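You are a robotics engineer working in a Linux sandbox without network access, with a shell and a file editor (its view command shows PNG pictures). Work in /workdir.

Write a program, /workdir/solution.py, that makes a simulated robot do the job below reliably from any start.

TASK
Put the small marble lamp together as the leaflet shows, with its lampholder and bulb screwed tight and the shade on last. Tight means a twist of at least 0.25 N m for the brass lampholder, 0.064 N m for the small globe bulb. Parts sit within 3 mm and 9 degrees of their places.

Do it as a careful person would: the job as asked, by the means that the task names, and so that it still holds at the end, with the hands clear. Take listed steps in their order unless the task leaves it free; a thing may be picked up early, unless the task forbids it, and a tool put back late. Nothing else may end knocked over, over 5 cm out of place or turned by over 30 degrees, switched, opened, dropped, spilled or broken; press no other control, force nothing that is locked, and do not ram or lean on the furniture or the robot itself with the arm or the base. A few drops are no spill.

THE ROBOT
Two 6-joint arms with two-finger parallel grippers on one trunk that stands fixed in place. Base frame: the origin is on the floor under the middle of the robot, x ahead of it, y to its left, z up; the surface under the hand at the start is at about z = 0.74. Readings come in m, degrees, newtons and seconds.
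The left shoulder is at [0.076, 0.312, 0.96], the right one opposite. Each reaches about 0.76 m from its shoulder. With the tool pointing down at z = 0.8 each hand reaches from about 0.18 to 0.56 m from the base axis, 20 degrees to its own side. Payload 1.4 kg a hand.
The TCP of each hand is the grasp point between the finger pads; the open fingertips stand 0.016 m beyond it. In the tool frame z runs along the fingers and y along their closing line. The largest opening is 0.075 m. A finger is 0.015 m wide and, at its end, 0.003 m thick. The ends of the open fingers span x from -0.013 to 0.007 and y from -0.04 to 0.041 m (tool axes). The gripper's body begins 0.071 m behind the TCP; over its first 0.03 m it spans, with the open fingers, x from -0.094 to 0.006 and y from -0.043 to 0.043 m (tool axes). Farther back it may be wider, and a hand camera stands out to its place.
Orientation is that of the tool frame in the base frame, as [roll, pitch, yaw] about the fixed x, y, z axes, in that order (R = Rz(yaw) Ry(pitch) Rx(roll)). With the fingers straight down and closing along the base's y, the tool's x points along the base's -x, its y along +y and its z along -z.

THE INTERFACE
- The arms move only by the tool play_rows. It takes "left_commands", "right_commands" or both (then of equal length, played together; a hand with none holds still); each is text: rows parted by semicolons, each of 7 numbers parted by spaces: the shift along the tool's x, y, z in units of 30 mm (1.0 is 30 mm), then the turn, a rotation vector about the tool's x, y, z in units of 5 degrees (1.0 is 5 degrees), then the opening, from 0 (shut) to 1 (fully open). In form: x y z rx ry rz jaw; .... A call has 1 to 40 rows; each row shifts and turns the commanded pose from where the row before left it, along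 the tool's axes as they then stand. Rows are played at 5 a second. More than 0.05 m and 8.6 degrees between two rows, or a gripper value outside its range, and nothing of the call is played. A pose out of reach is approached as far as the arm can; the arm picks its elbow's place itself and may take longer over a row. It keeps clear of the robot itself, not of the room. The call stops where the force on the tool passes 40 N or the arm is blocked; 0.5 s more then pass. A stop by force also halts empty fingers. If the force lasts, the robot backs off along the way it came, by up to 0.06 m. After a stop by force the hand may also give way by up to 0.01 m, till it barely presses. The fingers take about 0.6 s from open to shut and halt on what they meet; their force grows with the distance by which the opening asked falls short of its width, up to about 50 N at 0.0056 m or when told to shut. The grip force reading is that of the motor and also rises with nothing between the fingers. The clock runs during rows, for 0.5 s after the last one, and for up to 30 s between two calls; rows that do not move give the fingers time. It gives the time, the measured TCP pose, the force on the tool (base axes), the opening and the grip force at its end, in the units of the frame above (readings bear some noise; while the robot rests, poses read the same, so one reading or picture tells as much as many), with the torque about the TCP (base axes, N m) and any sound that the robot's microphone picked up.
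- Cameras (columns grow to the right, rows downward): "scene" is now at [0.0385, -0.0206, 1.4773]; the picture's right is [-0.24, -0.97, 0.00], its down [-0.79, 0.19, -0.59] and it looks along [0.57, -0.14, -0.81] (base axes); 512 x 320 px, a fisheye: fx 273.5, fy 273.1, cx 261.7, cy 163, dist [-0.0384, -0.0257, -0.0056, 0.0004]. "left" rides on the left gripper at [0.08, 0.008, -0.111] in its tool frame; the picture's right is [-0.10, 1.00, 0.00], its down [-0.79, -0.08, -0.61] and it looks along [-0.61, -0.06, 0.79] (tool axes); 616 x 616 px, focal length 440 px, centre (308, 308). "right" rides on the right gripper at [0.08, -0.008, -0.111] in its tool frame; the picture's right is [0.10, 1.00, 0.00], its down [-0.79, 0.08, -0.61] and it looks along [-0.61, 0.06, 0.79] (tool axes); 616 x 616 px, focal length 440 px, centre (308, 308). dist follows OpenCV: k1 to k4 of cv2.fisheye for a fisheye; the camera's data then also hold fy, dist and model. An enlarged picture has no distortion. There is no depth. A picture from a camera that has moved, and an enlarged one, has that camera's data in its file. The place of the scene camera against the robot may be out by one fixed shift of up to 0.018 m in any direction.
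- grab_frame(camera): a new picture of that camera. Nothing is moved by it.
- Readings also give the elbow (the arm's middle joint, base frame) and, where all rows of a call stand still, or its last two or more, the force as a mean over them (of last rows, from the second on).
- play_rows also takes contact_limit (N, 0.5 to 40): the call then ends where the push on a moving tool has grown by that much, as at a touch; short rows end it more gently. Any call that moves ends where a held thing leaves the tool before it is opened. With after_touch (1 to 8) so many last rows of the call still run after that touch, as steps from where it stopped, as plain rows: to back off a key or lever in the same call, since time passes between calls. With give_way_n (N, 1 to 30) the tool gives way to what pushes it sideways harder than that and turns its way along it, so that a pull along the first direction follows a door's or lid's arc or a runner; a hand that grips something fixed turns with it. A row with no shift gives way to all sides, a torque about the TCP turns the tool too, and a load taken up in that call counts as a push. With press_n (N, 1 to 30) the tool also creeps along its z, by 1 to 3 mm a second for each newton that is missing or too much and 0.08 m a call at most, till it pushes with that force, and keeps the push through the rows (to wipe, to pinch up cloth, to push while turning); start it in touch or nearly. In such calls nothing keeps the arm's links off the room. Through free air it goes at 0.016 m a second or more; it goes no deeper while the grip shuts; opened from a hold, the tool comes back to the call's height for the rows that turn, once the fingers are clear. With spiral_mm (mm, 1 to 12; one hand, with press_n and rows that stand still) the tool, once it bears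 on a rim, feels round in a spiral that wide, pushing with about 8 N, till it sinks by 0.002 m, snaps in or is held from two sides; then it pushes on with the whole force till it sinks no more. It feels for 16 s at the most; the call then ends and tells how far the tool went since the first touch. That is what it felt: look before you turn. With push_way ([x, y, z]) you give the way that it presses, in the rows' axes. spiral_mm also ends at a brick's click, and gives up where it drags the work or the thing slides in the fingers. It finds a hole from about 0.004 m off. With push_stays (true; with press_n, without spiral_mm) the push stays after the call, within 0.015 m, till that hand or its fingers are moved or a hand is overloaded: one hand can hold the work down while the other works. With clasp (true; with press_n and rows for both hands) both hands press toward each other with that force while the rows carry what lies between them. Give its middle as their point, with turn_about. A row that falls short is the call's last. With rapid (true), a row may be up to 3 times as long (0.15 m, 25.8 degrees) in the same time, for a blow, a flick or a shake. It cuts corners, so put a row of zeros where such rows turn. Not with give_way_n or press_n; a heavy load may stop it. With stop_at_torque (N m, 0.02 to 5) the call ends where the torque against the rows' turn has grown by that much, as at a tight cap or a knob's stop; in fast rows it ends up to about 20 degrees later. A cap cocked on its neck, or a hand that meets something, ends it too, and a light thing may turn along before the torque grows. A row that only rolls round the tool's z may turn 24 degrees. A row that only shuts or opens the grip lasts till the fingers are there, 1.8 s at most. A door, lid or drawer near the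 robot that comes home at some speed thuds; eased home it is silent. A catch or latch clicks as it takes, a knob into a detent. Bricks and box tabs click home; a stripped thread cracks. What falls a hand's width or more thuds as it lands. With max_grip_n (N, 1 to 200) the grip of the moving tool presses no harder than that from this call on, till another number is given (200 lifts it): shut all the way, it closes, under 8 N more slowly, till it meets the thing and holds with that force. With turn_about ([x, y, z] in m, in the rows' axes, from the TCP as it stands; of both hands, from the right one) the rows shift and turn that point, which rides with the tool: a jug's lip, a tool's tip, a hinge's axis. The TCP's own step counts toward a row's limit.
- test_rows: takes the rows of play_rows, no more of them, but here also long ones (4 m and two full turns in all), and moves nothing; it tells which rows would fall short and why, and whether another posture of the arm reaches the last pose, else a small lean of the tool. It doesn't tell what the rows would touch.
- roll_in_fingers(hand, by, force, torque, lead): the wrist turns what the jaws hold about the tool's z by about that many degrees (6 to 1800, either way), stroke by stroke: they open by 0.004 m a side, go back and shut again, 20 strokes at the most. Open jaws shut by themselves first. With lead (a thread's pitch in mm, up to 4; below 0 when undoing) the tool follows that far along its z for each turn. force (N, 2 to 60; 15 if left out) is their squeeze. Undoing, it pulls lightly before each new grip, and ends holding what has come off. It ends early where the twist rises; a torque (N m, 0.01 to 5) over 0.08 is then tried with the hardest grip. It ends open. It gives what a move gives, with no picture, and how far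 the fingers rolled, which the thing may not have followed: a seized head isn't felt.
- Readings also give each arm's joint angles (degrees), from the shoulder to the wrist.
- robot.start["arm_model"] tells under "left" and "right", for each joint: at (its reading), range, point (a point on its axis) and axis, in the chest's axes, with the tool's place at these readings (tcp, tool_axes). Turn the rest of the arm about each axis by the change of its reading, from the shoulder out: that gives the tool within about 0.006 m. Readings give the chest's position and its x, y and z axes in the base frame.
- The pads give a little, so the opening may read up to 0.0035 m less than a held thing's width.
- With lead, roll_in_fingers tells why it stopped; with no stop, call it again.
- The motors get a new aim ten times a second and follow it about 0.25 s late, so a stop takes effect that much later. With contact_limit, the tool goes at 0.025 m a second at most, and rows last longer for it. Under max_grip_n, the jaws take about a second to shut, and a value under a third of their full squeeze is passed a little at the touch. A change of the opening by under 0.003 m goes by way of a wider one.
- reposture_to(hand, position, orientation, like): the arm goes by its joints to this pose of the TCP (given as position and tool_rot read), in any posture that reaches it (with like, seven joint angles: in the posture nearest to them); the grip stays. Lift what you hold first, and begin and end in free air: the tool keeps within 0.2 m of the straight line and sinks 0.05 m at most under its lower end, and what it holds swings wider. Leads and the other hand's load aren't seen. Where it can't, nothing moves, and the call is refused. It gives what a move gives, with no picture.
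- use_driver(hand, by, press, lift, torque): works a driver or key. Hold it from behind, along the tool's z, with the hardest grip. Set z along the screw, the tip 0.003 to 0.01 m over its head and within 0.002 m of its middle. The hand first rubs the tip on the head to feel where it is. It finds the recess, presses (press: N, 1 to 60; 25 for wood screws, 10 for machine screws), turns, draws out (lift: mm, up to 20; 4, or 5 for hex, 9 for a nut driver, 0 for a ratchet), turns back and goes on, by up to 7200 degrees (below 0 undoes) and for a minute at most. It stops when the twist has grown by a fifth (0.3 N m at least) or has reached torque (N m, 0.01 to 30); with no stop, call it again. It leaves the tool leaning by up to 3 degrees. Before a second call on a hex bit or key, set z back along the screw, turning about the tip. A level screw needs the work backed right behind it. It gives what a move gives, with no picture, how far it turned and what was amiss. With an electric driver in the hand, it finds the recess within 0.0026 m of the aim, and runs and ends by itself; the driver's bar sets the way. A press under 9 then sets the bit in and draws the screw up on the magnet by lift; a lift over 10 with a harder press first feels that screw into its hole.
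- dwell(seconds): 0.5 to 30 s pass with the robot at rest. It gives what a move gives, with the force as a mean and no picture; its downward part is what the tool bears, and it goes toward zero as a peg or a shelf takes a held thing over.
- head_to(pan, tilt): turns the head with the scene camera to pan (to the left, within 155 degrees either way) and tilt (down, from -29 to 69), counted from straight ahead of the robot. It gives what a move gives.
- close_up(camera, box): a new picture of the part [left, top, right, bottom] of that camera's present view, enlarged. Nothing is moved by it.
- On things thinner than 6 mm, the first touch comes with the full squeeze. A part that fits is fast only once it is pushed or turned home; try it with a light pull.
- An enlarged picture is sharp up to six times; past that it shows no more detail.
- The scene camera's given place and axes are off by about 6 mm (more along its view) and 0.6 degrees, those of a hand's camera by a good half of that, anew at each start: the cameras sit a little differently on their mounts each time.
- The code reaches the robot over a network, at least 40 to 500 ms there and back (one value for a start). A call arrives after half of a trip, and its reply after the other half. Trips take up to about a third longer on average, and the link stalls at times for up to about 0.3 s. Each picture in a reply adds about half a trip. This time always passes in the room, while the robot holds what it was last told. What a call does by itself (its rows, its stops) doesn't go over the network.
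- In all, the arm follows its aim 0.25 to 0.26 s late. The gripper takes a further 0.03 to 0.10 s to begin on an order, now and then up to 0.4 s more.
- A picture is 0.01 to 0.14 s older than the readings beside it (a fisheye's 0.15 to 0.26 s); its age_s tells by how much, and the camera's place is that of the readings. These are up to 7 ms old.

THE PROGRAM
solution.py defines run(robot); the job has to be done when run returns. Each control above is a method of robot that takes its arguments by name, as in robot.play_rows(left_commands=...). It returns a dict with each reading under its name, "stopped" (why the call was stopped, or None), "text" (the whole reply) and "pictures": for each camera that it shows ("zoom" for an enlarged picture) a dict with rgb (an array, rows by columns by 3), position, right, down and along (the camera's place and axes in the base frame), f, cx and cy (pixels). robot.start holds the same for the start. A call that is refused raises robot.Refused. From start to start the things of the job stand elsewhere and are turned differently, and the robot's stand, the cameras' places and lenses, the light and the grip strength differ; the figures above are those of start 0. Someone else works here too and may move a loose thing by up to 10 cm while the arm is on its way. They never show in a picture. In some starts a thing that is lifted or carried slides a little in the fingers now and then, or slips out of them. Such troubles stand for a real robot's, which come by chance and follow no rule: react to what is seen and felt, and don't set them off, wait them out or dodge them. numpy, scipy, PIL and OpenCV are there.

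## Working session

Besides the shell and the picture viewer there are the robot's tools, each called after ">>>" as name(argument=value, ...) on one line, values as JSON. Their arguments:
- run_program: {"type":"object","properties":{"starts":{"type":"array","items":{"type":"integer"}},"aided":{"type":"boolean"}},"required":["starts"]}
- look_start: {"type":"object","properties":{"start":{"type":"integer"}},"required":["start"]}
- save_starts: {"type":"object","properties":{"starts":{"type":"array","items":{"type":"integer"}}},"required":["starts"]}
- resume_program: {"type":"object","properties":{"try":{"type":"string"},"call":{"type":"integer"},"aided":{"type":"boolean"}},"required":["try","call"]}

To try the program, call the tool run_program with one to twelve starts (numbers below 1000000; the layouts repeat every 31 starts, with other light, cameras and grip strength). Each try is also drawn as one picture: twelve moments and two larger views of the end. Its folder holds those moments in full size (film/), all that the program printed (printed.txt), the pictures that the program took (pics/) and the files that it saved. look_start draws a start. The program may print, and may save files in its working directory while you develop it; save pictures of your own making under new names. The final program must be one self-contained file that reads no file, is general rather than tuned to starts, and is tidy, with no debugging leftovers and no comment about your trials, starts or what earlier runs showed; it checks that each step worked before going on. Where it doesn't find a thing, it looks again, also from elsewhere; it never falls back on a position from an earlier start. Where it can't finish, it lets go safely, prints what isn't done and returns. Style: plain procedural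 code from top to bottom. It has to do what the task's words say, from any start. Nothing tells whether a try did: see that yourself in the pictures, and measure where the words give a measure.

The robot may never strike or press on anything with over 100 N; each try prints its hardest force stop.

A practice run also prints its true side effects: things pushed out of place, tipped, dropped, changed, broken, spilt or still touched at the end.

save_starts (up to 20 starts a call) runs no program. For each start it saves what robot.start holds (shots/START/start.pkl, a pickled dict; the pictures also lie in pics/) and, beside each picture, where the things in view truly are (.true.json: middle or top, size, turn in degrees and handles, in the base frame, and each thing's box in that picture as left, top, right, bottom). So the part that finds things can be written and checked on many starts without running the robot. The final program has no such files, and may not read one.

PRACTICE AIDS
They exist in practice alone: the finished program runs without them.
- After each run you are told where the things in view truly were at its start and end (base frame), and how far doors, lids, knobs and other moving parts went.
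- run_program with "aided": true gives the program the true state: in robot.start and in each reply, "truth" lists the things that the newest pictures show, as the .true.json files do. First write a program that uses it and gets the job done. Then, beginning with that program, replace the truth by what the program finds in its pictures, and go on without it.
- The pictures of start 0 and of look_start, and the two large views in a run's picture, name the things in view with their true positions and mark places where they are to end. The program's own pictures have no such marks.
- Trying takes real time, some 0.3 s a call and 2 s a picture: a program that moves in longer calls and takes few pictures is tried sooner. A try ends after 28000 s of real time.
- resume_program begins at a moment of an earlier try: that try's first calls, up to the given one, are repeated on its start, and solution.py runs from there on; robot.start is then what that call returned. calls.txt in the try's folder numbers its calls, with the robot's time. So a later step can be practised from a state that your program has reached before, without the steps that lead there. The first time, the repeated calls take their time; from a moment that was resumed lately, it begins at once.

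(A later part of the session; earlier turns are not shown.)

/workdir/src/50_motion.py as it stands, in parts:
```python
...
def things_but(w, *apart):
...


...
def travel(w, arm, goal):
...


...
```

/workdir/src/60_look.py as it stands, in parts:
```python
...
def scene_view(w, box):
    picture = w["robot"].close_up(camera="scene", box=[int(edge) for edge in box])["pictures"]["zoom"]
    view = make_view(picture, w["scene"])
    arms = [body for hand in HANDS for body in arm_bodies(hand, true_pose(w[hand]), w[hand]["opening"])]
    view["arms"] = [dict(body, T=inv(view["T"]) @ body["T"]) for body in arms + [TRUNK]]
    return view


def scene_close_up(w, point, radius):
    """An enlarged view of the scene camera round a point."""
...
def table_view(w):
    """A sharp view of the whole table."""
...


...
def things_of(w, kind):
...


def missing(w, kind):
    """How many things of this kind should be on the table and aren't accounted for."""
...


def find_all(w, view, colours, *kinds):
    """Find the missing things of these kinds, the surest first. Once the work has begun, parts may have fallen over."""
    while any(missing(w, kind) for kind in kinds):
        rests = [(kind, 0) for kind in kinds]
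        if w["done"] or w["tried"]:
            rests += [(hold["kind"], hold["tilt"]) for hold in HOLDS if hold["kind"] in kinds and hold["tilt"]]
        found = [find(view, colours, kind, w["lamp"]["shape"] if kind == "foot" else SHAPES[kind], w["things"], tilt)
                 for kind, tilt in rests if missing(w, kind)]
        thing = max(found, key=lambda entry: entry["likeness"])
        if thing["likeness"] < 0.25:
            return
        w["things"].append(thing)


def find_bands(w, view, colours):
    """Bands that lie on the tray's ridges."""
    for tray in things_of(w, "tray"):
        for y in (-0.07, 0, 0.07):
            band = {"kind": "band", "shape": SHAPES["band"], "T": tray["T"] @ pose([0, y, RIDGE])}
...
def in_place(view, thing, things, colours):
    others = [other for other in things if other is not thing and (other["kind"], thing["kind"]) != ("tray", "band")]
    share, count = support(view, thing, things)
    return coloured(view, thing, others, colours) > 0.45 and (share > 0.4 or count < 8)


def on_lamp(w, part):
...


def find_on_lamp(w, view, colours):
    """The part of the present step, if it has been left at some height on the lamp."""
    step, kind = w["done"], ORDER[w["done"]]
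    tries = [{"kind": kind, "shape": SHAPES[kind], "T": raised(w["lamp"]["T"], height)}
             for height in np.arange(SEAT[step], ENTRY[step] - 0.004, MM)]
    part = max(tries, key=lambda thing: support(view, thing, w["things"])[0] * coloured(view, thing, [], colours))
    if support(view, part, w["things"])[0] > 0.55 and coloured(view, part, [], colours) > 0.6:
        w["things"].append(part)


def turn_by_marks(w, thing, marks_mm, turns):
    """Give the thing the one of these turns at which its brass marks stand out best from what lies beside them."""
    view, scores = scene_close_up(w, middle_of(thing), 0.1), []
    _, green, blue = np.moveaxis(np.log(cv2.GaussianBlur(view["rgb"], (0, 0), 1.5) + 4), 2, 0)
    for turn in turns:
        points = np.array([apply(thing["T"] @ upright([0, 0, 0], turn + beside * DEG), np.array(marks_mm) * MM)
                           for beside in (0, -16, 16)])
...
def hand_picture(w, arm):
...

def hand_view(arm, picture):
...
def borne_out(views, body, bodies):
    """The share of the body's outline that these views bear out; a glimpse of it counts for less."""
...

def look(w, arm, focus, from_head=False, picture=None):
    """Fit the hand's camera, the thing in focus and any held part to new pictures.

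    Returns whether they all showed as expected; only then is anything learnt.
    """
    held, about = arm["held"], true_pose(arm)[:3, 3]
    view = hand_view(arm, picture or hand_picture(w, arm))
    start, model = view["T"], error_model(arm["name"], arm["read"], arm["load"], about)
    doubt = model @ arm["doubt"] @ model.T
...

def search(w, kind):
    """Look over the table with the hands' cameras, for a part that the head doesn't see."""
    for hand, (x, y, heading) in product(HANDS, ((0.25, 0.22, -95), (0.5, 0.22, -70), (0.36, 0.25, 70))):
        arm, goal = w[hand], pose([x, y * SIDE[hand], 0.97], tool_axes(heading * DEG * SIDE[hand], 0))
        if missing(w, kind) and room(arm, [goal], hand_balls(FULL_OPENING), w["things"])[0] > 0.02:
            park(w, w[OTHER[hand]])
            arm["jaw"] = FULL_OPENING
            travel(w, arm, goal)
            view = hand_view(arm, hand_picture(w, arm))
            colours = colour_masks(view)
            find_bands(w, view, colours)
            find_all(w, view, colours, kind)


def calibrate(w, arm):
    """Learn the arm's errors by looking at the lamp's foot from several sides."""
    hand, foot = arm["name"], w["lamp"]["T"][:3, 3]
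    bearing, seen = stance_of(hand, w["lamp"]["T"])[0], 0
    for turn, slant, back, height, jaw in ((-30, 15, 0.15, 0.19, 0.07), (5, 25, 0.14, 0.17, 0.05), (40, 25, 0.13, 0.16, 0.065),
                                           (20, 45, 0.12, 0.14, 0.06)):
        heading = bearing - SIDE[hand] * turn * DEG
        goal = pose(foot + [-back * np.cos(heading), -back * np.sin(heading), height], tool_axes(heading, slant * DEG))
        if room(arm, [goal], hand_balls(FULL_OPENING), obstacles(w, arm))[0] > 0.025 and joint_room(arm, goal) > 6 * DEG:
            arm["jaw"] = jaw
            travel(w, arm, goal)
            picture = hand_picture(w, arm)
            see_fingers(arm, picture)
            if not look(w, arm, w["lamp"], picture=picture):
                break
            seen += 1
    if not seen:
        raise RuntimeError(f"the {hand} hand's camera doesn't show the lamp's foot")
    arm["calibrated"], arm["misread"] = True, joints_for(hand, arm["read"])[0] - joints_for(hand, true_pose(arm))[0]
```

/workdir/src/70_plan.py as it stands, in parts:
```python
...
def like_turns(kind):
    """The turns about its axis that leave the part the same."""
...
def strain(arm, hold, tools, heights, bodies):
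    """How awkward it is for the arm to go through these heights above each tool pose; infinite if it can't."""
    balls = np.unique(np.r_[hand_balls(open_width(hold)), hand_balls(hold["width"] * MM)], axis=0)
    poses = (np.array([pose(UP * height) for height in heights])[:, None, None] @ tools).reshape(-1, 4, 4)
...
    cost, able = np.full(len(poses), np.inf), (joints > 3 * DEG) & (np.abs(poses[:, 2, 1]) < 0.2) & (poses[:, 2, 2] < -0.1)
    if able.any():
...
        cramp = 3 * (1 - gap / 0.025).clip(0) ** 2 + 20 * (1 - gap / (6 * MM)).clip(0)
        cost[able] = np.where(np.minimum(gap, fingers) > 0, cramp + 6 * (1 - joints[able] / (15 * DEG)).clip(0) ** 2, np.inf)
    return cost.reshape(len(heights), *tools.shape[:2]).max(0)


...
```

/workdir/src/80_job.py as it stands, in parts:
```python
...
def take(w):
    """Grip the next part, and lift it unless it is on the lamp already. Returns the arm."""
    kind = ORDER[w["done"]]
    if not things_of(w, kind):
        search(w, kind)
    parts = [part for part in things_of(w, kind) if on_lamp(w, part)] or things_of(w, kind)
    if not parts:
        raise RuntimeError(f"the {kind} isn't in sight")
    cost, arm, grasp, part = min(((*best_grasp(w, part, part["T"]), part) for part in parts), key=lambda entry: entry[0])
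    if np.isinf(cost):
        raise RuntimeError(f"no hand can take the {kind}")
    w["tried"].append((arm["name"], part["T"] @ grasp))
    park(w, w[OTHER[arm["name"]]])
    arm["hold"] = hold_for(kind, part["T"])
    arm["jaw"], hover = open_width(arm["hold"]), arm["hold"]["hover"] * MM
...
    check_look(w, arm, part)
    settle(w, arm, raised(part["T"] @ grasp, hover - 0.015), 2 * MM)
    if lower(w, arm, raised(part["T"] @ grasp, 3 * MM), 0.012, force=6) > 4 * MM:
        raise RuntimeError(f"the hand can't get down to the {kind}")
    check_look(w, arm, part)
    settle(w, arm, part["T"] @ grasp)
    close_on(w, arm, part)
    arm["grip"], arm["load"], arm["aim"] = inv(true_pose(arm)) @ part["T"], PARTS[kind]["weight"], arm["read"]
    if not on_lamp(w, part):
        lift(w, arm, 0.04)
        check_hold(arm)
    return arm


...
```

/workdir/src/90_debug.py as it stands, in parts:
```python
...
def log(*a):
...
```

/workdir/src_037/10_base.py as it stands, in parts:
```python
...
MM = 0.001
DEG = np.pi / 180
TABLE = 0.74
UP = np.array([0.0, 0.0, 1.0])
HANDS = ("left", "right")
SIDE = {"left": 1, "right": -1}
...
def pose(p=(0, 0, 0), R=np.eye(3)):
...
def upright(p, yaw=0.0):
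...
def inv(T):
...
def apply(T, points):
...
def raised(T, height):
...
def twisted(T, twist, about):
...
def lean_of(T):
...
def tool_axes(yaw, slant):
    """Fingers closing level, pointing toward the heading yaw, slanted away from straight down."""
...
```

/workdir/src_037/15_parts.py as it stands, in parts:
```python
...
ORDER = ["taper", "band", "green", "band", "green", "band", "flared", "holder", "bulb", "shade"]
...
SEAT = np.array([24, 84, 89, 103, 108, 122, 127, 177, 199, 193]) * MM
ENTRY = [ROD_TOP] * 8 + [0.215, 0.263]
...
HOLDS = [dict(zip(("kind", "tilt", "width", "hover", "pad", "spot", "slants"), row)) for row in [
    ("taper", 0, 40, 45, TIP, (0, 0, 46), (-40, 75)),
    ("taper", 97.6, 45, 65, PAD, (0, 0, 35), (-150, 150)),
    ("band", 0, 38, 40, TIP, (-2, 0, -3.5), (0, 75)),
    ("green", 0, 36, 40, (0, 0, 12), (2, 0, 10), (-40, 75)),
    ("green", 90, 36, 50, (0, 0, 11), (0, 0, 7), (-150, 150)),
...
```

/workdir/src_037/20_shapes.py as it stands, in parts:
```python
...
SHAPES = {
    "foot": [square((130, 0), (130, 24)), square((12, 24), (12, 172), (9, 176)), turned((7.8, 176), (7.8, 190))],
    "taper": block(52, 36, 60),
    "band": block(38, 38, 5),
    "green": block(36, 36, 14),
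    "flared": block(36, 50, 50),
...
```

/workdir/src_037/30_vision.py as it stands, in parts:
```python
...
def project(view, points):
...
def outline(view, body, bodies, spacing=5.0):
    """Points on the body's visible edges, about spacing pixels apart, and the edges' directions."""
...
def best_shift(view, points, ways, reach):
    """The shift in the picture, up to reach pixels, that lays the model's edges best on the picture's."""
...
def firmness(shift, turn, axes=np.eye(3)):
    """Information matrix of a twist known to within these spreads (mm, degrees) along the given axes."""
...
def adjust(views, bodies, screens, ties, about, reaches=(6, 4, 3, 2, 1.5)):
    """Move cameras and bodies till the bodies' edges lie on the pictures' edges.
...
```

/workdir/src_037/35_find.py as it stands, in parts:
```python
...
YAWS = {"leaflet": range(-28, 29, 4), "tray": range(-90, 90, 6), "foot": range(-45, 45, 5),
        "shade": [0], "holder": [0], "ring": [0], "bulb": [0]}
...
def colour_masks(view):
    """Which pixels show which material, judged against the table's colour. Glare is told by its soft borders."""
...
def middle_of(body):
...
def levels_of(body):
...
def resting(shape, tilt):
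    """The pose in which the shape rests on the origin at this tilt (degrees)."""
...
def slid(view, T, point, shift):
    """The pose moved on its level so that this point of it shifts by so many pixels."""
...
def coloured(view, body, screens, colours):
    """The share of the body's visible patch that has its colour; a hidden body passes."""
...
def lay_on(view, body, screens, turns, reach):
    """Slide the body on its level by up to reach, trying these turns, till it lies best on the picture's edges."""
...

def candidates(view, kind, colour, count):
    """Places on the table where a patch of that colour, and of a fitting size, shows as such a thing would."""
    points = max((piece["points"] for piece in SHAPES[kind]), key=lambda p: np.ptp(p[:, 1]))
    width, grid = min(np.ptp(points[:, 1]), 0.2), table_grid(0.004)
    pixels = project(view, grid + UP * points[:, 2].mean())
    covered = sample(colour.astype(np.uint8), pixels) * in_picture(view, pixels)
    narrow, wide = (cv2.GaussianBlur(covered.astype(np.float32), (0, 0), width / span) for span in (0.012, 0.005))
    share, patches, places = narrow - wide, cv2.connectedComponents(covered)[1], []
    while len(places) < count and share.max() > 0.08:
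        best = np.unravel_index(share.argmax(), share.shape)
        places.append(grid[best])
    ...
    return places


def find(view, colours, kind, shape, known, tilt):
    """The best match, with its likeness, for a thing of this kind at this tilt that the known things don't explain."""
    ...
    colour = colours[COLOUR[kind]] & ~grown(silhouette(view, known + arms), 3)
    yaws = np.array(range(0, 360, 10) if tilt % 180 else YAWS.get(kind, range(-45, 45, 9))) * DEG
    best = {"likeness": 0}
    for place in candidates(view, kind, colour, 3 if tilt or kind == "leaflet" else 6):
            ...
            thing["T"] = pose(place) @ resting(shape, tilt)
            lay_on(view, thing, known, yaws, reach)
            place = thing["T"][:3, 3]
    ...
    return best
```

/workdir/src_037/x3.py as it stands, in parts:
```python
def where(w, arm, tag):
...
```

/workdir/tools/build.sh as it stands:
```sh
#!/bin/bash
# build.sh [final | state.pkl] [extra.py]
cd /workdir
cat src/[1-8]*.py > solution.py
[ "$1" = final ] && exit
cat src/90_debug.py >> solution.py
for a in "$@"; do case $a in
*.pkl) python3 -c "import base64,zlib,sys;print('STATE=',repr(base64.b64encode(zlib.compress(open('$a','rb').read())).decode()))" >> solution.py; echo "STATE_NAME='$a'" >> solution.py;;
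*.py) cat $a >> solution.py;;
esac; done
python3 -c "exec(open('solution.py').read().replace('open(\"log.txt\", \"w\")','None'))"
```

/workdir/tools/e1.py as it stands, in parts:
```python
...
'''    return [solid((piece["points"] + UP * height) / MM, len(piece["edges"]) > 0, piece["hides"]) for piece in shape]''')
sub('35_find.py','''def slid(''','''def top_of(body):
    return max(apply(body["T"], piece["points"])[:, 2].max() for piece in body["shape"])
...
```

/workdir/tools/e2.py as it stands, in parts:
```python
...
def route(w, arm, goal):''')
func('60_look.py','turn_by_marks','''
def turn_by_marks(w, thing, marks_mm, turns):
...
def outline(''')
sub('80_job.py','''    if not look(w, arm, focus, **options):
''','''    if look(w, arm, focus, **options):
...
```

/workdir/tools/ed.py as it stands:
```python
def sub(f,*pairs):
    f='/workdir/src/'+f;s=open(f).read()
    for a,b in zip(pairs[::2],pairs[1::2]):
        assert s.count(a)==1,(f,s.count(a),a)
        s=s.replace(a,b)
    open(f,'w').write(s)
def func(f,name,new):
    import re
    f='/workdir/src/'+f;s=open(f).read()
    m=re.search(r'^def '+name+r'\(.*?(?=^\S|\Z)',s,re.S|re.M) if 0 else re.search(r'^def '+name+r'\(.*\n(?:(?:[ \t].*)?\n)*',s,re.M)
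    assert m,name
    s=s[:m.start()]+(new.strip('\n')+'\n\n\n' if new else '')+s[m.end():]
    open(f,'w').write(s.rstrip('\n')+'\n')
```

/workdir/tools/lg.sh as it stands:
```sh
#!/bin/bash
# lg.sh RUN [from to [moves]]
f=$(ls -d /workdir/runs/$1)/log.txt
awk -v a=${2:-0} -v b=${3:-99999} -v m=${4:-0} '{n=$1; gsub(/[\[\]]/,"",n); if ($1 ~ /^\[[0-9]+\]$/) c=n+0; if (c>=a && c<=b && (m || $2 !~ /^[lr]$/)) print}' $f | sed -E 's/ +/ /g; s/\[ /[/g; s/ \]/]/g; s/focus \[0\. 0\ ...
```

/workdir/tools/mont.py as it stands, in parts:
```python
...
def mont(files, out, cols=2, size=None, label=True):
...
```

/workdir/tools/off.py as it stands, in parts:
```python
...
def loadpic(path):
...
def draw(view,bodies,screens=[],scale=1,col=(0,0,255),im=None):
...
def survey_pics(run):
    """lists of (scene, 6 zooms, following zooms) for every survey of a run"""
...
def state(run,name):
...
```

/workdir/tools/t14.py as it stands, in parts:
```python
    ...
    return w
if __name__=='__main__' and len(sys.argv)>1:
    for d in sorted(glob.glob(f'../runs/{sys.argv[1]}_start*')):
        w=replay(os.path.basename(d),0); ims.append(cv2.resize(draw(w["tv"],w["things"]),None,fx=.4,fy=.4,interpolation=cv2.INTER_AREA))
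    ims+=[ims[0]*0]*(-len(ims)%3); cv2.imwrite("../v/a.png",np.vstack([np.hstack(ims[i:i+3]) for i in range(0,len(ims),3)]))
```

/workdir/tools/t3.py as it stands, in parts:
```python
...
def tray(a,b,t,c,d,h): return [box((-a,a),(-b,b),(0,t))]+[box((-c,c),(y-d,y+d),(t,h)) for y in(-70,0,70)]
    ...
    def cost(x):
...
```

```bash
cd /workdir; ls runs/037_start13/pics | grep scene.png | tr '\n' ' '; echo; for r in 13 15 4 9; do echo == $r; grep -E "DROP|LOST|MOVED|survey cpu|LINED" runs/037_start$r/log.txt | sed -E 's/survey cpu.*/S/; s/ +/ /g; s/TRUE.*//' | cut -c1-90 | tr '\n' ';' | sed 's/;\[[0-9]*\] DROP/\nDROP/g'; echo; done
```

```text
000_scene.png 005_scene.png 071_scene.png 108_scene.png 176_scene.png 204_scene.png 279_scene.png 305_scene.png 354_scene.png 383_scene.png 398_scene.png 413_scene.png 435_scene.png 463_scene.png 483_scene.png 503_scene.png 533_scene.png 
== 13
[12] S
DROP bulb [ 492.8 -218. 845.6] yaw -0.1 lean 1.0 r 0.18;[54] ** MOVED small globe bulb [0.474, -0.142, 0.756] -92.0 71;[62] S;[94] S;[97] ** MOVED small globe bulb [0.271, -0.155, 0.789] -158.0 72;[111] ** MOVED small globe bulb [0.272, -0.157, 0.756] -157.0 72;[129] LINED UP 71.4 ;[147] ** MOVED small globe bulb [0.394, 0.17, 0.772] -177.0 0;[155] S
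DROP flared [ 414.9 -123.4 900.7] yaw -4.5 lean 1.0 r 0.10;[173] ** MOVED flared marble block [0.381, -0.12, 0.761] -90.0 82;[181] S;[212] ** MOVED flared marble block [0.319, -0.157, 0.761] -149.0 82;[227] LINED UP 82 ;[243] ** MOVED flared marble block [0.276, -0.07, 0.765] 165.0 0;[251] S
DROP green [433.4 12.1 962.3] yaw -2.1 lean 0.4 r 0.06;[276] S;[300] LINED UP 0 ;[315] ** MOVED green marble block [0.273, 0.165, 0.747] 75.0 0;[323] S
DROP taper [395.5 -93.4 909.1] yaw 29.4 lean 0.2 r 0.08;[351] S;[366] S;[381] S;[392] LOST taper;[402] S
DROP bulb [449.3 -3.4 948.4] yaw 30.0 lean 0.8 r 0.03;[421] ** MOVED small globe bulb [0.418, -0.029, 0.794] 117.0 154;[429] S;[448] S;[467] S;[486] LOST bulb;[496] S;
== 15
[13] S
DROP bulb [516.8 -83.4 861.1] yaw -0.1 lean 0.1 r 0.16;[51] ** MOVED small globe bulb [0.5, -0.099, 0.772] 180.0 0;[59] S;[81] LINED UP 0 ;[97] ** MOVED small globe bulb [0.5, -0.135, 0.772] -135.0 0;[105] S
DROP bulb [406.8 25.7 933.8] yaw 45.3 lean 0.7 r 0.05;[130] S;[145] S;[160] S;[179] LOST bulb;[189] S
DROP green [307.9 28.1 946.5] yaw 20.4 lean 0.3 r 0.08;[214] S;[242] LINED UP 0 ;[259] ** MOVED green marble block [0.503, -0.061, 0.747] 179.0 0;[267] S
DROP flared [331.8 93.8 892.3] yaw 18.0 lean 0.6 r 0.11;[285] ** MOVED flared marble block [0.321, 0.08, 0.765] 108.0 0;[293] S;[314] LINED UP 0 ;[328] ** MOVED flared marble block [0.262, 0.147, 0.765] 89.0 0;[336] S
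DROP taper [393.8 35.9 914.3] yaw -41.0 lean 0.1 r 0.06;[355] ** MOVED tall marble taper [0.405, 0.127, 0.768] -129.0 100;[355] ** MOVED brass band [0.444, 0.184, 0.757] -113.0 0;[355] ** MOVED small globe bulb [0.553, -0.079, 0.756] -142.0 72;[363] S;[379] S;[395] S;[403] LOST taper;[413] S
DROP holder [ 279. -129.8 886.2] yaw -0.2 lean 0.2 r 0.14;[431] ** MOVED brass lampholder [0.265, -0.145, 0.759] 4.0 0;[439] S;[456] LINED UP 0 ;[473] ** MOVED brass lampholder [0.256, -0.214, 0.759] -27.0 0;[481] S;
== 4
[13] S
DROP flared [ 342.6 -234.7 866.5] yaw 21.2 lean 0.4 r 0.15;[50] ** MOVED flared marble block [0.349, -0.234, 0.765] -70.0 0;[50] ** MOVED small linen lampshade [0.508, -0.31, 0.785] -45.0 0;[58] S;[61] ** MOVED flared marble block [0.298, -0.29, 0.765] -65.0 0;[74] S;[90] LINED UP 0 ;[104] ** MOVED flared marble block [0.306, -0.316, 0.765] 75.0 0;[112] S
DROP taper [412.8 -57.6 913.8] yaw -20.4 lean 0.5 r 0.07;[142] S;[157] S;[172] S;[176] LOST taper;[186] S
DROP band [302.4 -16.2 942.8] yaw 0.5 lean 0.5 r 0.09;[204] ** MOVED brass band [0.299, 0.011, 0.742] 90.0 180;[212] S;[236] LINED UP 0 ;[255] ** MOVED brass band [0.272, 0.33, 0.742] -15.0 0;[263] S
DROP flared [ 430. -113.2 914.3] yaw -15.2 lean 0.0 r 0.08;[285] ** MOVED flared marble block [0.478, -0.173, 0.761] 156.0 82;[293] S;[320] ** MOVED flared marble block [0.308, -0.315, 0.761] 105.0 82;[337] LINED UP 82 ;[353] ** MOVED flared marble block [0.346, -0.275, 0.761] 75.0 82;[361] S
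DROP holder [ 320. -164.8 916.9] yaw -0.7 lean 0.6 r 0.08;[383] ** MOVED brass lampholder [0.398, -0.179, 0.759] 61.0 180;[391] S;[449] ** MOVED brass lampholder [0.549, 0.322, 0.759] -74.0 180;[500] S;[542] ** MOVED brass lampholder [0.553, 0.321, 0.759] -120.0 180;[602] ** MOVED brass lampholder [0.268, -0.242, 0.759] -119.0 180;[629] S;[646] ** MOVED brass lampholder [0.353, 0.077, 0.759] -73.0 180;[663] LOST holder;[673] S;
== 9
[13] S
DROP holder [553.4 -47.2 909.5] yaw -0.2 lean 0.5 r 0.11;[50] ** MOVED brass lampholder [0.56, -0.046, 0.759] -84.0 0;[58] S;[78] LINED UP 0 ;[93] ** MOVED brass lampholder [0.281, -0.158, 0.759] -55.0 0;[101] S
DROP bulb [448.5 2.3 953.6] yaw -0.3 lean 0.4 r 0.03;[127] S;[146] S;[165] S;[182] LOST bulb;[192] S
DROP taper [359.5 -95.8 877.7] yaw -28.2 lean 0.1 r 0.12;[210] ** MOVED tall marble taper [0.254, 0.017, 0.762] -98.0 98;[218] S;[246] ** MOVED tall marble taper [0.361, -0.238, 0.762] -89.0 98;[265] LINED UP 97.6 ;[281] ** MOVED tall marble taper [0.28, -0.277, 0.762] 15.0 98;[289] S;[301] NO DROP the right arm stopped: out of reach; travel(w, arm, T); log("DROP", arm["held"]["kind"], fmt(arm["held"]["T"]), f"r {r:.2f}"); except RuntimeError as e: log("NO DROP", e); back_off(w); survey(w); empty_hands(w); cont;
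```

```bash
cd /workdir; python3 - <<'E'
import cv2,numpy as np
ims=[]
for r,c in ((13,351),(13,429),(15,130),(15,363),(4,142),(9,127)):
    im=cv2.imread(f'runs/037_start{r}/o{c:04d}_survey.jpg'); ims.append(cv2.resize(im[150:500,520:960],None,fx=1.15,fy=1.15))
cv2.imwrite('v/a.png',np.vstack([np.hstack(ims[:3]),np.hstack(ims[3:])]))
E
```

```text
(no output)
```

View /workdir/v/a.png

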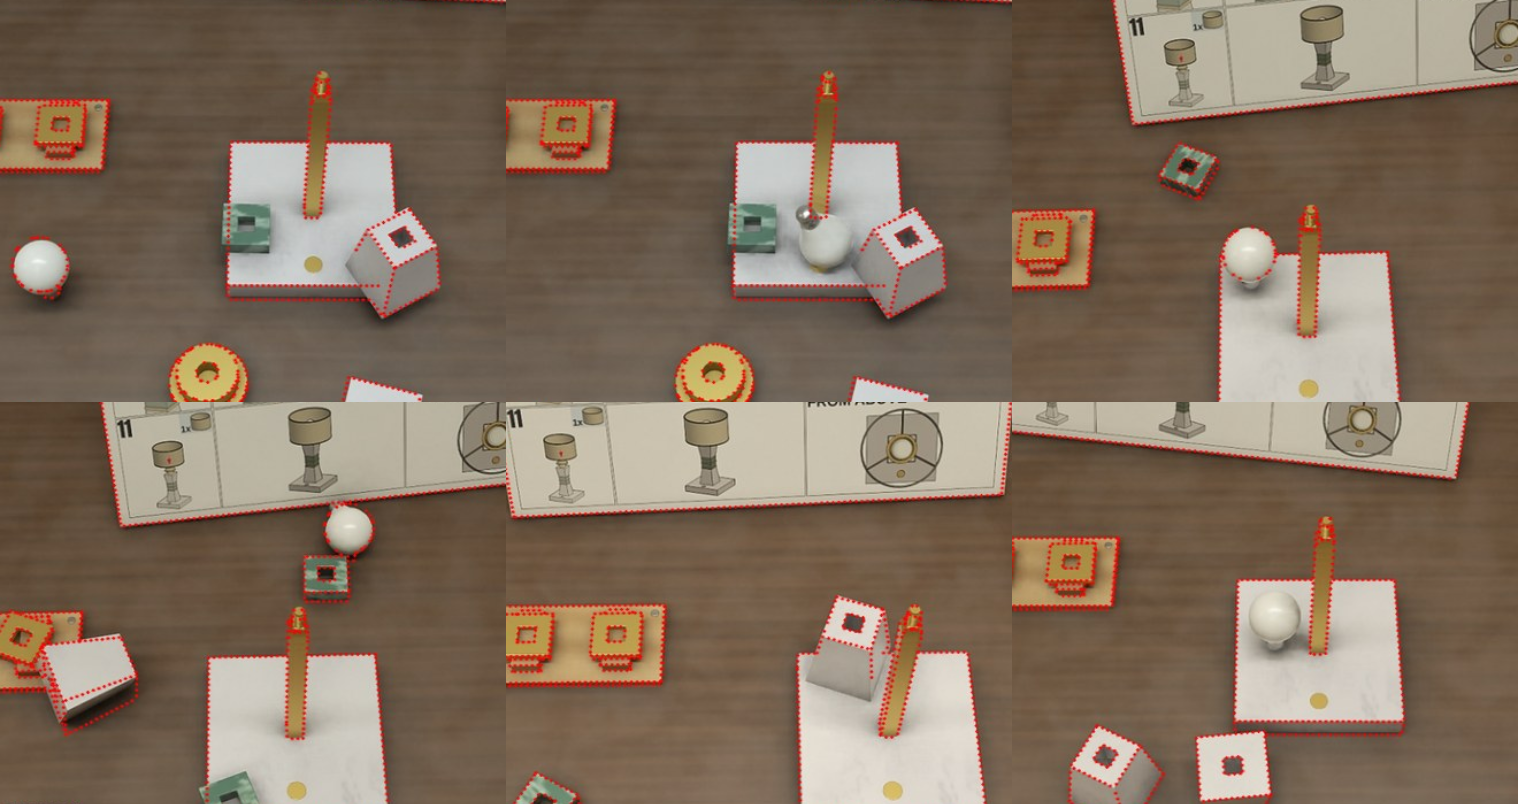

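```bash
cd /workdir/tools && cat > e.py <<'E'
from ed import *
sub('35_find.py','''def candidates(view''','''def turns_to_try(kind, tilt):
    return np.array(range(0, 360, 10) if tilt % 180 else YAWS.get(kind, range(-45, 45, 9))) * DEG


def candidates(view''',
'''    yaws = np.array(range(0, 360, 10) if tilt % 180 else YAWS.get(kind, range(-45, 45, 9))) * DEG
''','','lay_on(view, thing, known, yaws, reach)','lay_on(view, thing, known, turns_to_try(kind, tilt), reach)')
func('60_look.py','find_on_lamp','''
def find_on_lamp(w, view, colours):
    """The part of the present step, if it has been left at some height on the lamp or has fallen on its plate."""
    step, kind, foot = w["done"], ORDER[w["done"]], w["lamp"]["T"]
    tries = [{"kind": kind, "shape": SHAPES[kind], "T": raised(foot, height)}
             for height in np.arange(SEAT[step], ENTRY[step] - 0.004, MM)]
    for hold, x, y in product(HOLDS, (-0.04, 0, 0.04), (-0.04, 0, 0.04)):
        if hold["kind"] == kind and (x or y):
            part = dict(tries[0], T=foot @ pose([x, y, PLATE]) @ resting(SHAPES[kind], hold["tilt"]))
            lay_on(view, part, w["things"], turns_to_try(kind, hold["tilt"]), 0.025)
            if 0.02 < np.abs(apply(inv(foot), middle_of(part))[:2]).max() < 0.067 and support(view, part, w["things"])[1] > 25:
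                tries.append(part)
    part = max(tries, key=lambda thing: support(view, thing, w["things"])[0] * coloured(view, thing, [], colours))
    if support(view, part, w["things"])[0] > 0.55 and coloured(view, part, [], colours) > 0.6:
        w["things"].append(part)
''')
E
python3 e.py; cat > t18.py <<'E'
exec(open('off.py').read())
import time,re
ims=[]
def tv(run,k,w):
    it=iter(survey_pics(run)[k])
    class R:
        def close_up(s,**k): return {'pictures':{'zoom':loadpic(next(it))}}
        def grab_frame(s,**k): return {'pictures':{'scene':loadpic(next(it))}}
    w['robot']=R()
    for h in HANDS: w[h].update(held=None,misread=np.zeros(6),read=pose([0.17,0.56*SIDE[h],0.98],tool_axes(50*DEG*SIDE[h],20*DEG)))
    return table_view(w)
def case(r,call,st,step):
    run=f'037_start{r}';calls=[int(m) for m in re.findall(r'\[(\d+)\] survey cpu',open(f'../runs/{run}/log.txt').read())]
    w=state(run,st); w['done']=step
    view=tv(run,calls.index(call),w); colours=colour_masks(view)
    w['things']=[t for t in w['things'] if t['kind']!=ORDER[step] and in_place(view,t,w['things'],colours)]
    return w,view,colours
if __name__=='__main__':
  for r,call,st,step in ((13,351,'355',0),(13,276,'355',2),(13,429,'438',8),(15,130,'134',8),(4,142,'146',0),(9,127,'136',8),
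     (9,13,'136',8),(9,13,'136',0),(9,13,'136',6),(4,13,'146',0),(15,13,'134',8),(15,13,'134',7)):
    w,view,colours=case(r,call,st,step)
    n=len(w['things']);t=time.time(); seen=[]
    S=support
    def support(v,b,o):
        out=S(v,b,o); seen.append((b,out)); return out
    find_on_lamp(w,view,colours); support=S
    p,s=seen[-1]
    print(r,call,ORDER[step],len(w['things'])-n,f'{time.time()-t:.1f}s',s,round(coloured(view,p,[],colours),2),(apply(inv(w['lamp']['T']),middle_of(p))/MM).round(),round(lean_of(p['T'])/DEG))
    u,v=project(view,w['lamp']['T'][:3,3]).astype(int); ims.append(draw(view,[p],w['things'])[v-200:v+100,u-150:u+150])
  cv2.imwrite('../v/a.png',np.vstack([np.hstack(ims[:6]),np.hstack(ims[6:])]))
E
python3 t18.py
```

```text
13 351 taper 1 1.3s (0.8645920157432556, 93) 0.95 [-57. -59.  54.] 0
13 276 green 1 0.9s (0.9622641801834106, 53) 0.87 [-20.  51.  31.] 0
13 429 bulb 0 0.7s (0.4235342741012573, 37) 0.93 [34. 15. 40.] 71
15 130 bulb 1 0.7s (0.7892089486122131, 33) 0.99 [40. 42. 56.] 0
4 142 taper 1 1.3s (0.9016711711883545, 91) 0.97 [56. 27. 54.] 0
9 127 bulb 1 0.7s (0.6027206182479858, 36) 1.0 [ 2. 34. 56.] 0
9 13 bulb 0 0.7s (0.28530991077423096, 39) 0.99 [ 35. -38.  40.] 71
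9 13 taper 0 1.2s (0.4060526192188263, 78) 0.96 [-44. -31.  46.] 98
9 13 flared 0 1.1s (0.4136156737804413, 70) 1.0 [-42. -37.  45.] 82
4 13 taper 0 1.1s (0.41363921761512756, 76) 0.95 [-47.  44.  46.] 98
15 13 bulb 0 0.7s (0.25534549355506897, 36) 0.99 [-61.  42.  56.] 0
15 13 holder 0 1.6s (0.2165764570236206, 66) 0.21 [32. 17. 51.] 112
```

View /workdir/v/a.png

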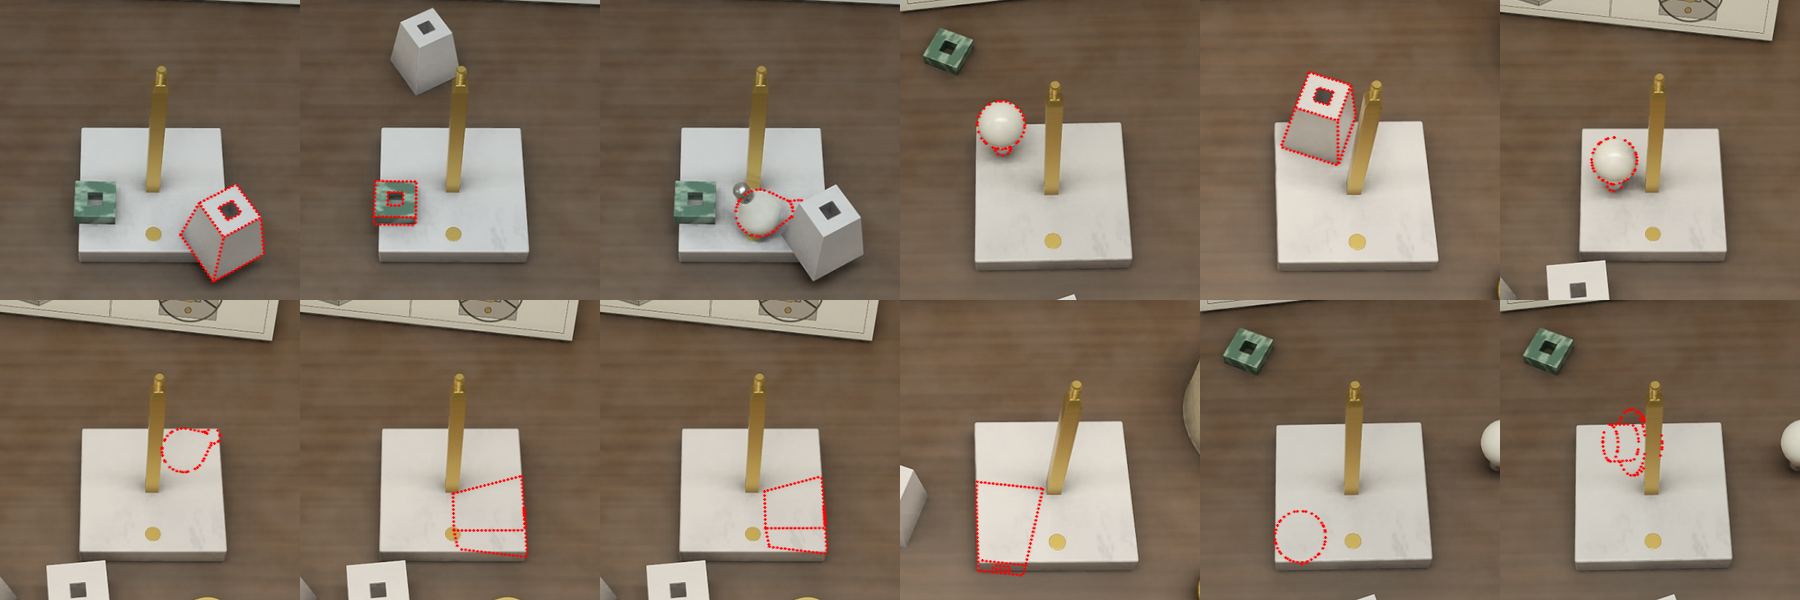

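```bash
cd /workdir/tools && cat > e.py <<'E'
from ed import *
sub('60_look.py','''def look(w, arm, focus''','''def seek_askew(w, arm, part):
    """Fit a loose part anew, from all the ways in which it may lean on something."""
    about, tries = middle_of(part), [(0.65, part["T"])]
    views = [hand_view(arm, hand_picture(w, arm)), scene_close_up(w, about, 0.08)]
    for x, y, z in product((-24, -12, 0, 12, 24), (-24, -12, 0, 12, 24), (-8, 8)):
        trial = dict(part, T=twisted(part["T"], np.r_[UP * 0.006, np.array([x, y, z]) * DEG], about))
        for view in views[::-1]:
            points, ways = outline(view, trial, [])
            if len(points):
                shift = best_shift(view, points, ways, 40)[1] / view["f"] * np.linalg.norm(about - view["T"][:3, 3])
                trial["T"] = pose(view["T"][:3, :2] @ shift) @ trial["T"]
        adjust(views, [trial], [], [(trial, None, trial["T"], firmness(5, 6))], about, (10, 7, 5, 3, 1.5))
        tries.append((borne_out(views, trial, things_but(w, part)), trial["T"]))
    part["T"] = max(tries, key=lambda entry: entry[0])[1]


def look(w, arm, focus''')
E
python3 e.py; ./lg.sh 037_start15 355 403 | grep -v -E "^\[[0-9]+\] (leaflet|foot|shade|tray|ring|green|holder|flared|spokes)" | cut -c1-200; ls ../runs/037_start15/pics | awk -F_ '$1>375 && $1<410' | grep png | tr '\n' ' '; cat t12.py
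```

```text
[355] ** MOVED tall marble taper [0.405 0.127 0.768] -129.0 100
[355] ** MOVED brass band [0.444 0.184 0.757] -113.0 0
[355] ** MOVED small globe bulb [0.553 -0.079 0.756] -142.0 72
[363] survey [1.6 -0.7 -3.4 0.7 -0.2 0.]
[363] band [448. 261.6 755.] yaw 1.7 lean 0.0 0.00 TRUE yaw -90.0 tilt 0 z [0.755 0.76] diff [8. 16.6 0.5]
[363] band [447. 331.9 755.] yaw 1.3 lean 0.0 0.00 TRUE yaw -90.0 tilt 0 z [0.755 0.76] diff [7. 16.9 0.5]
[363] band [452.6 200.4 755.] yaw -20.5 lean 0.0 0.00 TRUE yaw -113.0 tilt 0 z [0.755 0.76] diff [8.6 16.4 0.5]
[363] bulb [539.5 -62. 740.] yaw 0.0 lean 0.0 0.41 TRUE yaw -142.0 tilt 72 z [0.724 0.787] diff [-13.5 17. 16.]
[363] taper [401.6 167.8 765.8] yaw -66.6 lean 97.6 0.26 TRUE yaw -129.0 tilt 100 z [0.73 0.806] diff [8.4 13.5 -6.2]
[363] ==== step 0 taper
[366] look right taper False [taper 0.14/182] tool [0. -0. 0. 0. 0. 0.] focus [0. -0. 0. 0.] TRUE yaw -129.0 tilt 100 z [0.73 0.806] diff [8.4 13.5 -6.2]
[368] look right taper False [taper 0.09/168] tool [0. 0. 0. 0. 0. 0.] focus [0. -0. 0. 0.] TRUE yaw -129.0 tilt 100 z [0.73 0.806] diff [8.4 13.5 -6.2]
[368] TROUBLE the taper isnt where it should be [assemble fit_part take check_look]
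[379] survey [1.6 -0.7 -3.4 0.7 -0.2 0.]
[379] band [448. 261.6 755.] yaw 1.7 lean 0.0 0.00 TRUE yaw -90.0 tilt 0 z [0.755 0.76] diff [8. 16.6 0.5]
[379] band [447. 331.9 755.] yaw 1.3 lean 0.0 0.00 TRUE yaw -90.0 tilt 0 z [0.755 0.76] diff [7. 16.9 0.5]
[379] band [452.6 200.4 755.] yaw -20.5 lean 0.0 0.00 TRUE yaw -113.0 tilt 0 z [0.755 0.76] diff [8.6 16.4 0.5]
[379] bulb [539.5 -62. 740.] yaw 0.0 lean 0.0 0.41 TRUE yaw -142.0 tilt 72 z [0.724 0.787] diff [-13.5 17. 16.]
[379] taper [401.6 167.8 765.8] yaw -66.6 lean 97.6 0.26 TRUE yaw -129.0 tilt 100 z [0.73 0.806] diff [8.4 13.5 -6.2]
[379] ==== step 0 taper
[382] look right taper False [taper 0.12/168] tool [0. -0. 0. 0. 0. 0.] focus [0. -0. 0. 0.] TRUE yaw -129.0 tilt 100 z [0.73 0.806] diff [8.4 13.5 -6.2]
[384] look right taper False [taper 0.12/168] tool [0. 0. 0. 0. 0. 0.] focus [0. -0. 0. 0.] TRUE yaw -129.0 tilt 100 z [0.73 0.806] diff [8.4 13.5 -6.2]
[384] TROUBLE the taper isnt where it should be [assemble fit_part take check_look]
[395] survey [1.6 -0.7 -3.4 0.7 -0.2 0.]
[395] band [448. 261.6 755.] yaw 1.7 lean 0.0 0.00 TRUE yaw -90.0 tilt 0 z [0.755 0.76] diff [8. 16.6 0.5]
[395] band [447. 331.9 755.] yaw 1.3 lean 0.0 0.00 TRUE yaw -90.0 tilt 0 z [0.755 0.76] diff [7. 16.9 0.5]
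[395] band [452.6 200.4 755.] yaw -20.5 lean 0.0 0.00 TRUE yaw -113.0 tilt 0 z [0.755 0.76] diff [8.6 16.4 0.5]
[395] bulb [539.5 -62. 740.] yaw 0.0 lean 0.0 0.41 TRUE yaw -142.0 tilt 72 z [0.724 0.787] diff [-13.5 17. 16.]
[395] taper [401.6 167.8 765.8] yaw -66.6 lean 97.6 0.26 TRUE yaw -129.0 tilt 100 z [0.73 0.806] diff [8.4 13.5 -6.2]
[399] ==== step 0 taper
[401] look left taper False [taper 0.16/137] tool [0. 0. 0. 0. 0. 0.] focus [-0. -0. 0. 0.] TRUE yaw -129.0 tilt 100 z [0.73 0.806] diff [3.4 22.1 2.]
[403] look left taper False [taper 0.17/137] tool [0. 0. 0. 0. 0. 0.] focus [-0. -0. 0. 0.] TRUE yaw -129.0 tilt 100 z [0.73 0.806] diff [3.4 22.1 2.]
[403] TROUBLE the taper isnt where it should be [assemble fit_part take check_look]
[403] LOST taper
379_left.png 392_scene.png 393_zoom.png 394_zoom.png 395_zoom.png 396_zoom.png 397_zoom.png 398_zoom.png 399_zoom.png 400_zoom.png 403_right.png 405_right.png 408_scene.png 409_zoom.png exec(open('off.py').read())
import time
ims=[]
for run,st in (('031_start3','261'),('031_start3','315'),('031_start6','96'),('031_start6','114'),('031_start6','132')):
    w=state(run,st); arm=w['left']
    fs=sorted(glob.glob(f'../runs/{run}/pics/*_left.json'))
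    f=min(fs[::-1],key=lambda f:np.linalg.norm(np.array(json.load(open(f))['position'])-apply(arm['read'],[0.08,0.008,-0.111]))+abs(int(os.path.basename(f)[:3])-int(st)*1.1)*1e-3)
    n=int(os.path.basename(f)[:3]); P=loadpic(f[:-5]); Z=loadpic(f'../runs/{run}/pics/{n+1:03d}_zoom')
    class R:
        def close_up(s,**k): return {'pictures':{'zoom':Z}}
    w['robot']=R()
    S=globals().setdefault('S0',seek_in_fingers)
    def seek_in_fingers(arm,views,part,bodies):
        T=part['T'];b=borne_out(views,part,bodies);t=time.time();S(arm,views,part,bodies);print(n,round(b,2),[support(v,part,bodies) for v in views],(twist_between(T,part['T'],T[:3,3])/U6).round(1),round(time.time()-t,1))
        for v in views:
            u,vv=project(v,middle_of(part)).astype(int)*3; ims.append(draw(v,[part],bodies,3)[max(vv-250,0):vv+250,u-250:u+250])
    print(look(w,arm,w['lamp'],True,P))
mont(ims,'../v/a.png',4,400)
```

```bash
cd /workdir/tools && cat > e.py <<'E'
from ed import *
func('60_look.py','seek_askew','''
def seek_askew(w, arm, part):
    """Fit a loose part anew, from all the ways in which it may lean on something."""
    about, rough, tries = middle_of(part), [], [(0.6, part["T"])]
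    views = [hand_view(arm, hand_picture(w, arm)), scene_close_up(w, about, 0.08)]
    for turn in Rotation.from_quat(np.random.default_rng(0).normal(size=(3000, 4))).as_rotvec():
        T = twisted(part["T"], np.r_[UP * 0.005, turn], about)
        points, ways = outline(dict(views[0], arms=[]), dict(part, T=T), [], 10)
        if len(points):
            score, shift = best_shift(views[0], points, ways, 50)
            rough.append((score, slid(views[0], T, about, shift)))
    for _, T in sorted(rough, key=lambda entry: entry[0])[-40:]:
        trial = dict(part, T=T)
        adjust(views, [trial], [], [(trial, None, T, firmness(5, 8))], about, (14, 10, 7, 5, 3, 1.5))
        tries.append((borne_out(views, trial, things_but(w, part)) * (levels_of(trial).min() > TABLE - 0.004), trial["T"]))
    part["T"] = max(tries, key=lambda entry: entry[0])[1]
''')
E
python3 e.py; cat > t19.py <<'E'
exec(open('off.py').read())
import time
ims=[]
for run,st,hand,kind,pic,zoom in (('037_start15','384','right','taper','405_right','395_zoom'),):
    w=state(run,st); arm=w[hand]; P=loadpic(f'../runs/{run}/pics/{pic}'); Z=loadpic(f'../runs/{run}/pics/{zoom}')
    class R:
        def close_up(s,**k): return {'pictures':{'zoom':Z}}
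        def grab_frame(s,**k): return {'pictures':{hand:P}}
    w['robot']=R(); part=things_of(w,kind)[0]
    B=globals().setdefault('B0',borne_out); sc=[]
    def borne_out(v,b,o):
        global V; V=v; s=B(v,b,o); sc.append((round(s,2),b['T'])); return s
    t=time.time(); seek_askew(w,arm,part); print(time.time()-t,[s for s,_ in sc],middle_of(part),lean_of(part['T'])/DEG,part['T'][2,:3])
    part['T']=max(sc,key=lambda e:e[0])[1]
    ims+=[draw(v,[part]) for v in V]
mont(ims,'../v/a.png',2,600)
E
python3 t19.py
```

```text
4.302443027496338 [np.float64(0.27), np.float64(0.77), np.float64(0.29), np.float64(0.78), np.float64(0.37), np.float64(0.36), np.float64(0.3), np.float64(0.33), np.float64(0.22), np.float64(0.36), np.float64(0.25), np.float64(0.36), np.float64(0.25), np.float64(0.31), np.float64(0.21), np.float64(0.27), np.float64(0.74), np.float64(0.38), np.float64(0.27), np.float64(0.22), np.float64(0.31), np.float64(0.26), np.float64(0.74), np.float64(0.77), np.float64(0.35), np.float64(0.28), np.float64(0.35), np.float64(0.26), np.float64(0.22), np.float64(0.28), np.float64(0.35), np.float64(0.36), np.float64(0.22), np.float64(0.27), np.float64(0.73), np.float64(0.29), np.float64(0.24), np.float64(0.38), np.float64(0.35), np.float64(0.3)] [0.4153 0.1436 0.7702] 100.05609414692985 [-0.9215  0.347  -0.1746]
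```

View /workdir/v/a.png

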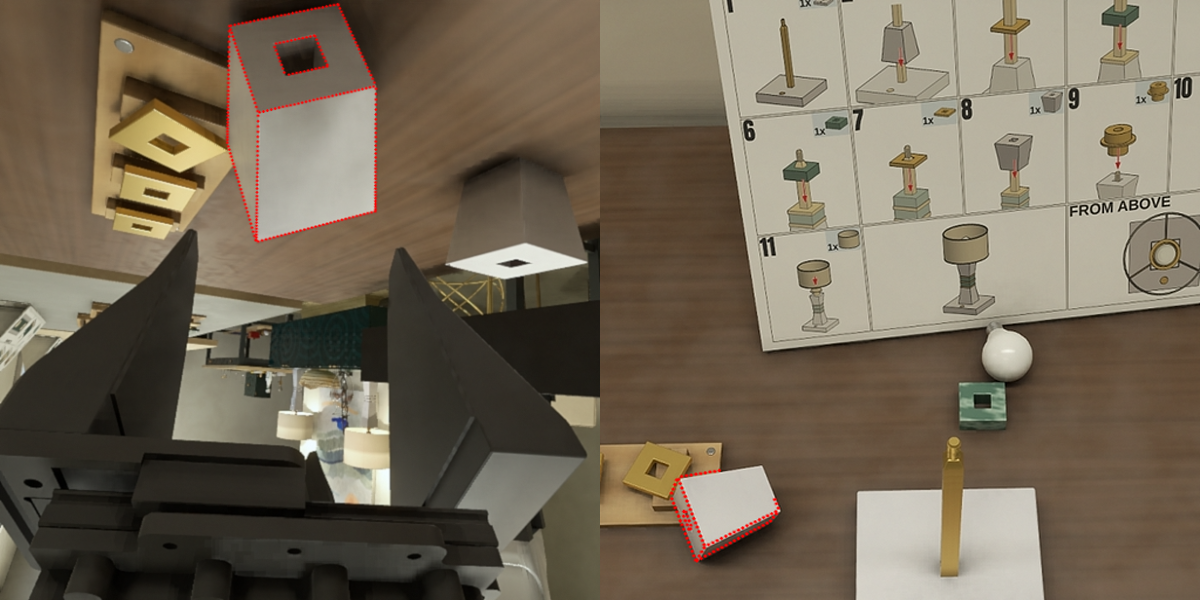

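```bash
cd /workdir/tools && cat > e.py <<'E'
from ed import *
func('60_look.py','seek_askew','')
sub('60_look.py','''def search(w, kind):''','''def lies_askew(w, arm, part):
    """Fit a loose part anew, from all the ways in which it may lean on something. Tells whether one fits better."""
    picture, others = hand_picture(w, arm), things_but(w, part)
    look(w, arm, part, picture=picture)
    start, about, rough = part["T"], middle_of(part), []
    views = [hand_view(arm, picture), scene_close_up(w, about, 0.08)]
    best = max(borne_out(views, part, others) + 0.15, 0.6)
    for turn in Rotation.from_quat(np.random.default_rng(0).normal(size=(3000, 4))).as_rotvec() if best < 0.9 else []:
        T = twisted(start, np.r_[UP * 0.005, turn], about)
        points, ways = outline(dict(views[0], arms=[]), dict(part, T=T), [], 10)
        if len(points) and (T[2, 2] > 0 or part["kind"] not in ("band", "green")):
            score, shift = best_shift(views[0], points, ways, 50)
            rough.append((score, slid(views[0], T, about, shift)))
    for _, T in sorted(rough, key=lambda entry: entry[0])[-40:]:
        trial = dict(part, T=T)
        adjust(views, [trial], [], [(trial, None, T, firmness(5, 8))], about, (14, 10, 7, 5, 3, 1.5))
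        if borne_out(views, trial, []) > best and levels_of(trial).min() > TABLE - 0.004:
            best, part["T"] = borne_out(views, trial, []), trial["T"]
    return part["T"] is not start


def search(w, kind):''',
'''    picture, others = hand_picture(w, arm), things_but(w, part)
''','''    picture = hand_picture(w, arm)
''','borne_out(views, part, others) + 0.15','borne_out(views, part, things_but(w, part)) + 0.15')
func('60_look.py','find_all','''
def find_all(w, view, colours, *kinds):
    """Find the missing things of these kinds, the surest first.

    Once the work has begun, parts may have fallen over, or onto the tray.
    """
    while any(missing(w, kind) for kind in kinds):
        rests, known = [(kind, 0) for kind in kinds], w["things"]
        if w["done"] or w["tried"]:
            rests += [(hold["kind"], hold["tilt"]) for hold in HOLDS if hold["kind"] in kinds and hold["tilt"]]
            known = things_but(w, *things_of(w, "tray"))
        found = [find(view, colours, kind, w["lamp"]["shape"] if kind == "foot" else SHAPES[kind],
                      known if kind == ORDER[w["done"]] else w["things"], tilt) for kind, tilt in rests if missing(w, kind)]
        thing = max(found, key=lambda entry: entry["likeness"])
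        if thing["likeness"] < 0.25:
            return
        w["things"].append(thing)
''')
sub('60_look.py','''    others = [other for other in things if other is not thing and (other["kind"], thing["kind"]) != ("tray", "band")]''',
'''    others = [other for other in things if other is not thing and other["kind"] != "tray"]''')
sub('80_job.py','''    travel(w, arm, raised(part["T"] @ grasp, hover))
''','''    travel(w, arm, raised(part["T"] @ grasp, hover))
    if w["done"] in w["troubles"] and not on_lamp(w, part) and lies_askew(w, arm, part):
        raise RuntimeError(f"the {kind} lies askew")
''')
sub('70_plan.py','(np.abs(poses[:, 2, 1]) < 0.2)','(np.abs(poses[:, 2, 1]) < 0.4)',
'cramp + 6 * (1 - joints[able] / (15 * DEG)).clip(0) ** 2, np.inf)','''cramp + bend, np.inf)''',
'''        cost[able] = np.where(''','''        bend = 6 * (1 - joints[able] / (15 * DEG)).clip(0) ** 2 + 20 * poses[able, 2, 1] ** 2
        cost[able] = np.where(''')
E
python3 e.py; sed -n '/^def strain/,/^def picking/p' ../src/70_plan.py
```

```text
def strain(arm, hold, tools, heights, bodies):
    """How awkward it is for the arm to go through these heights above each tool pose; infinite if it can't."""
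    balls = np.unique(np.r_[hand_balls(open_width(hold)), hand_balls(hold["width"] * MM)], axis=0)
    poses = (np.array([pose(UP * height) for height in heights])[:, None, None] @ tools).reshape(-1, 4, 4)
    joints, bulky = joint_room(arm, poses), balls[:, 3] > 0.009
    cost, able = np.full(len(poses), np.inf), (joints > 3 * DEG) & (np.abs(poses[:, 2, 1]) < 0.4) & (poses[:, 2, 2] < -0.1)
    if able.any():
        gap, fingers = (room(arm, poses[able], some, bodies) for some in (balls[bulky], balls[~bulky]))
        cramp = 3 * (1 - gap / 0.025).clip(0) ** 2 + 20 * (1 - gap / (6 * MM)).clip(0)
        bend = 6 * (1 - joints[able] / (15 * DEG)).clip(0) ** 2 + 20 * poses[able, 2, 1] ** 2
        cost[able] = np.where(np.minimum(gap, fingers) > 0, cramp + bend, np.inf)
    return cost.reshape(len(heights), *tools.shape[:2]).max(0)


def picking_cost(w, arm, part, hold, tools):
```

```bash
cd /workdir/tools && cat > e.py <<'E'
from ed import *
sub('60_look.py','''            best, part["T"] = borne_out(views, trial, []), trial["T"]
''','''            best = borne_out(views, trial, [])
            part["T"] = min((trial["T"] @ upright([0, 0, 0], turn) for turn in like_turns(part["kind"])), key=lambda T: T[2, 0])
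''')
E
python3 e.py; cd ..; tools/build.sh
```

```text
(no output)
```

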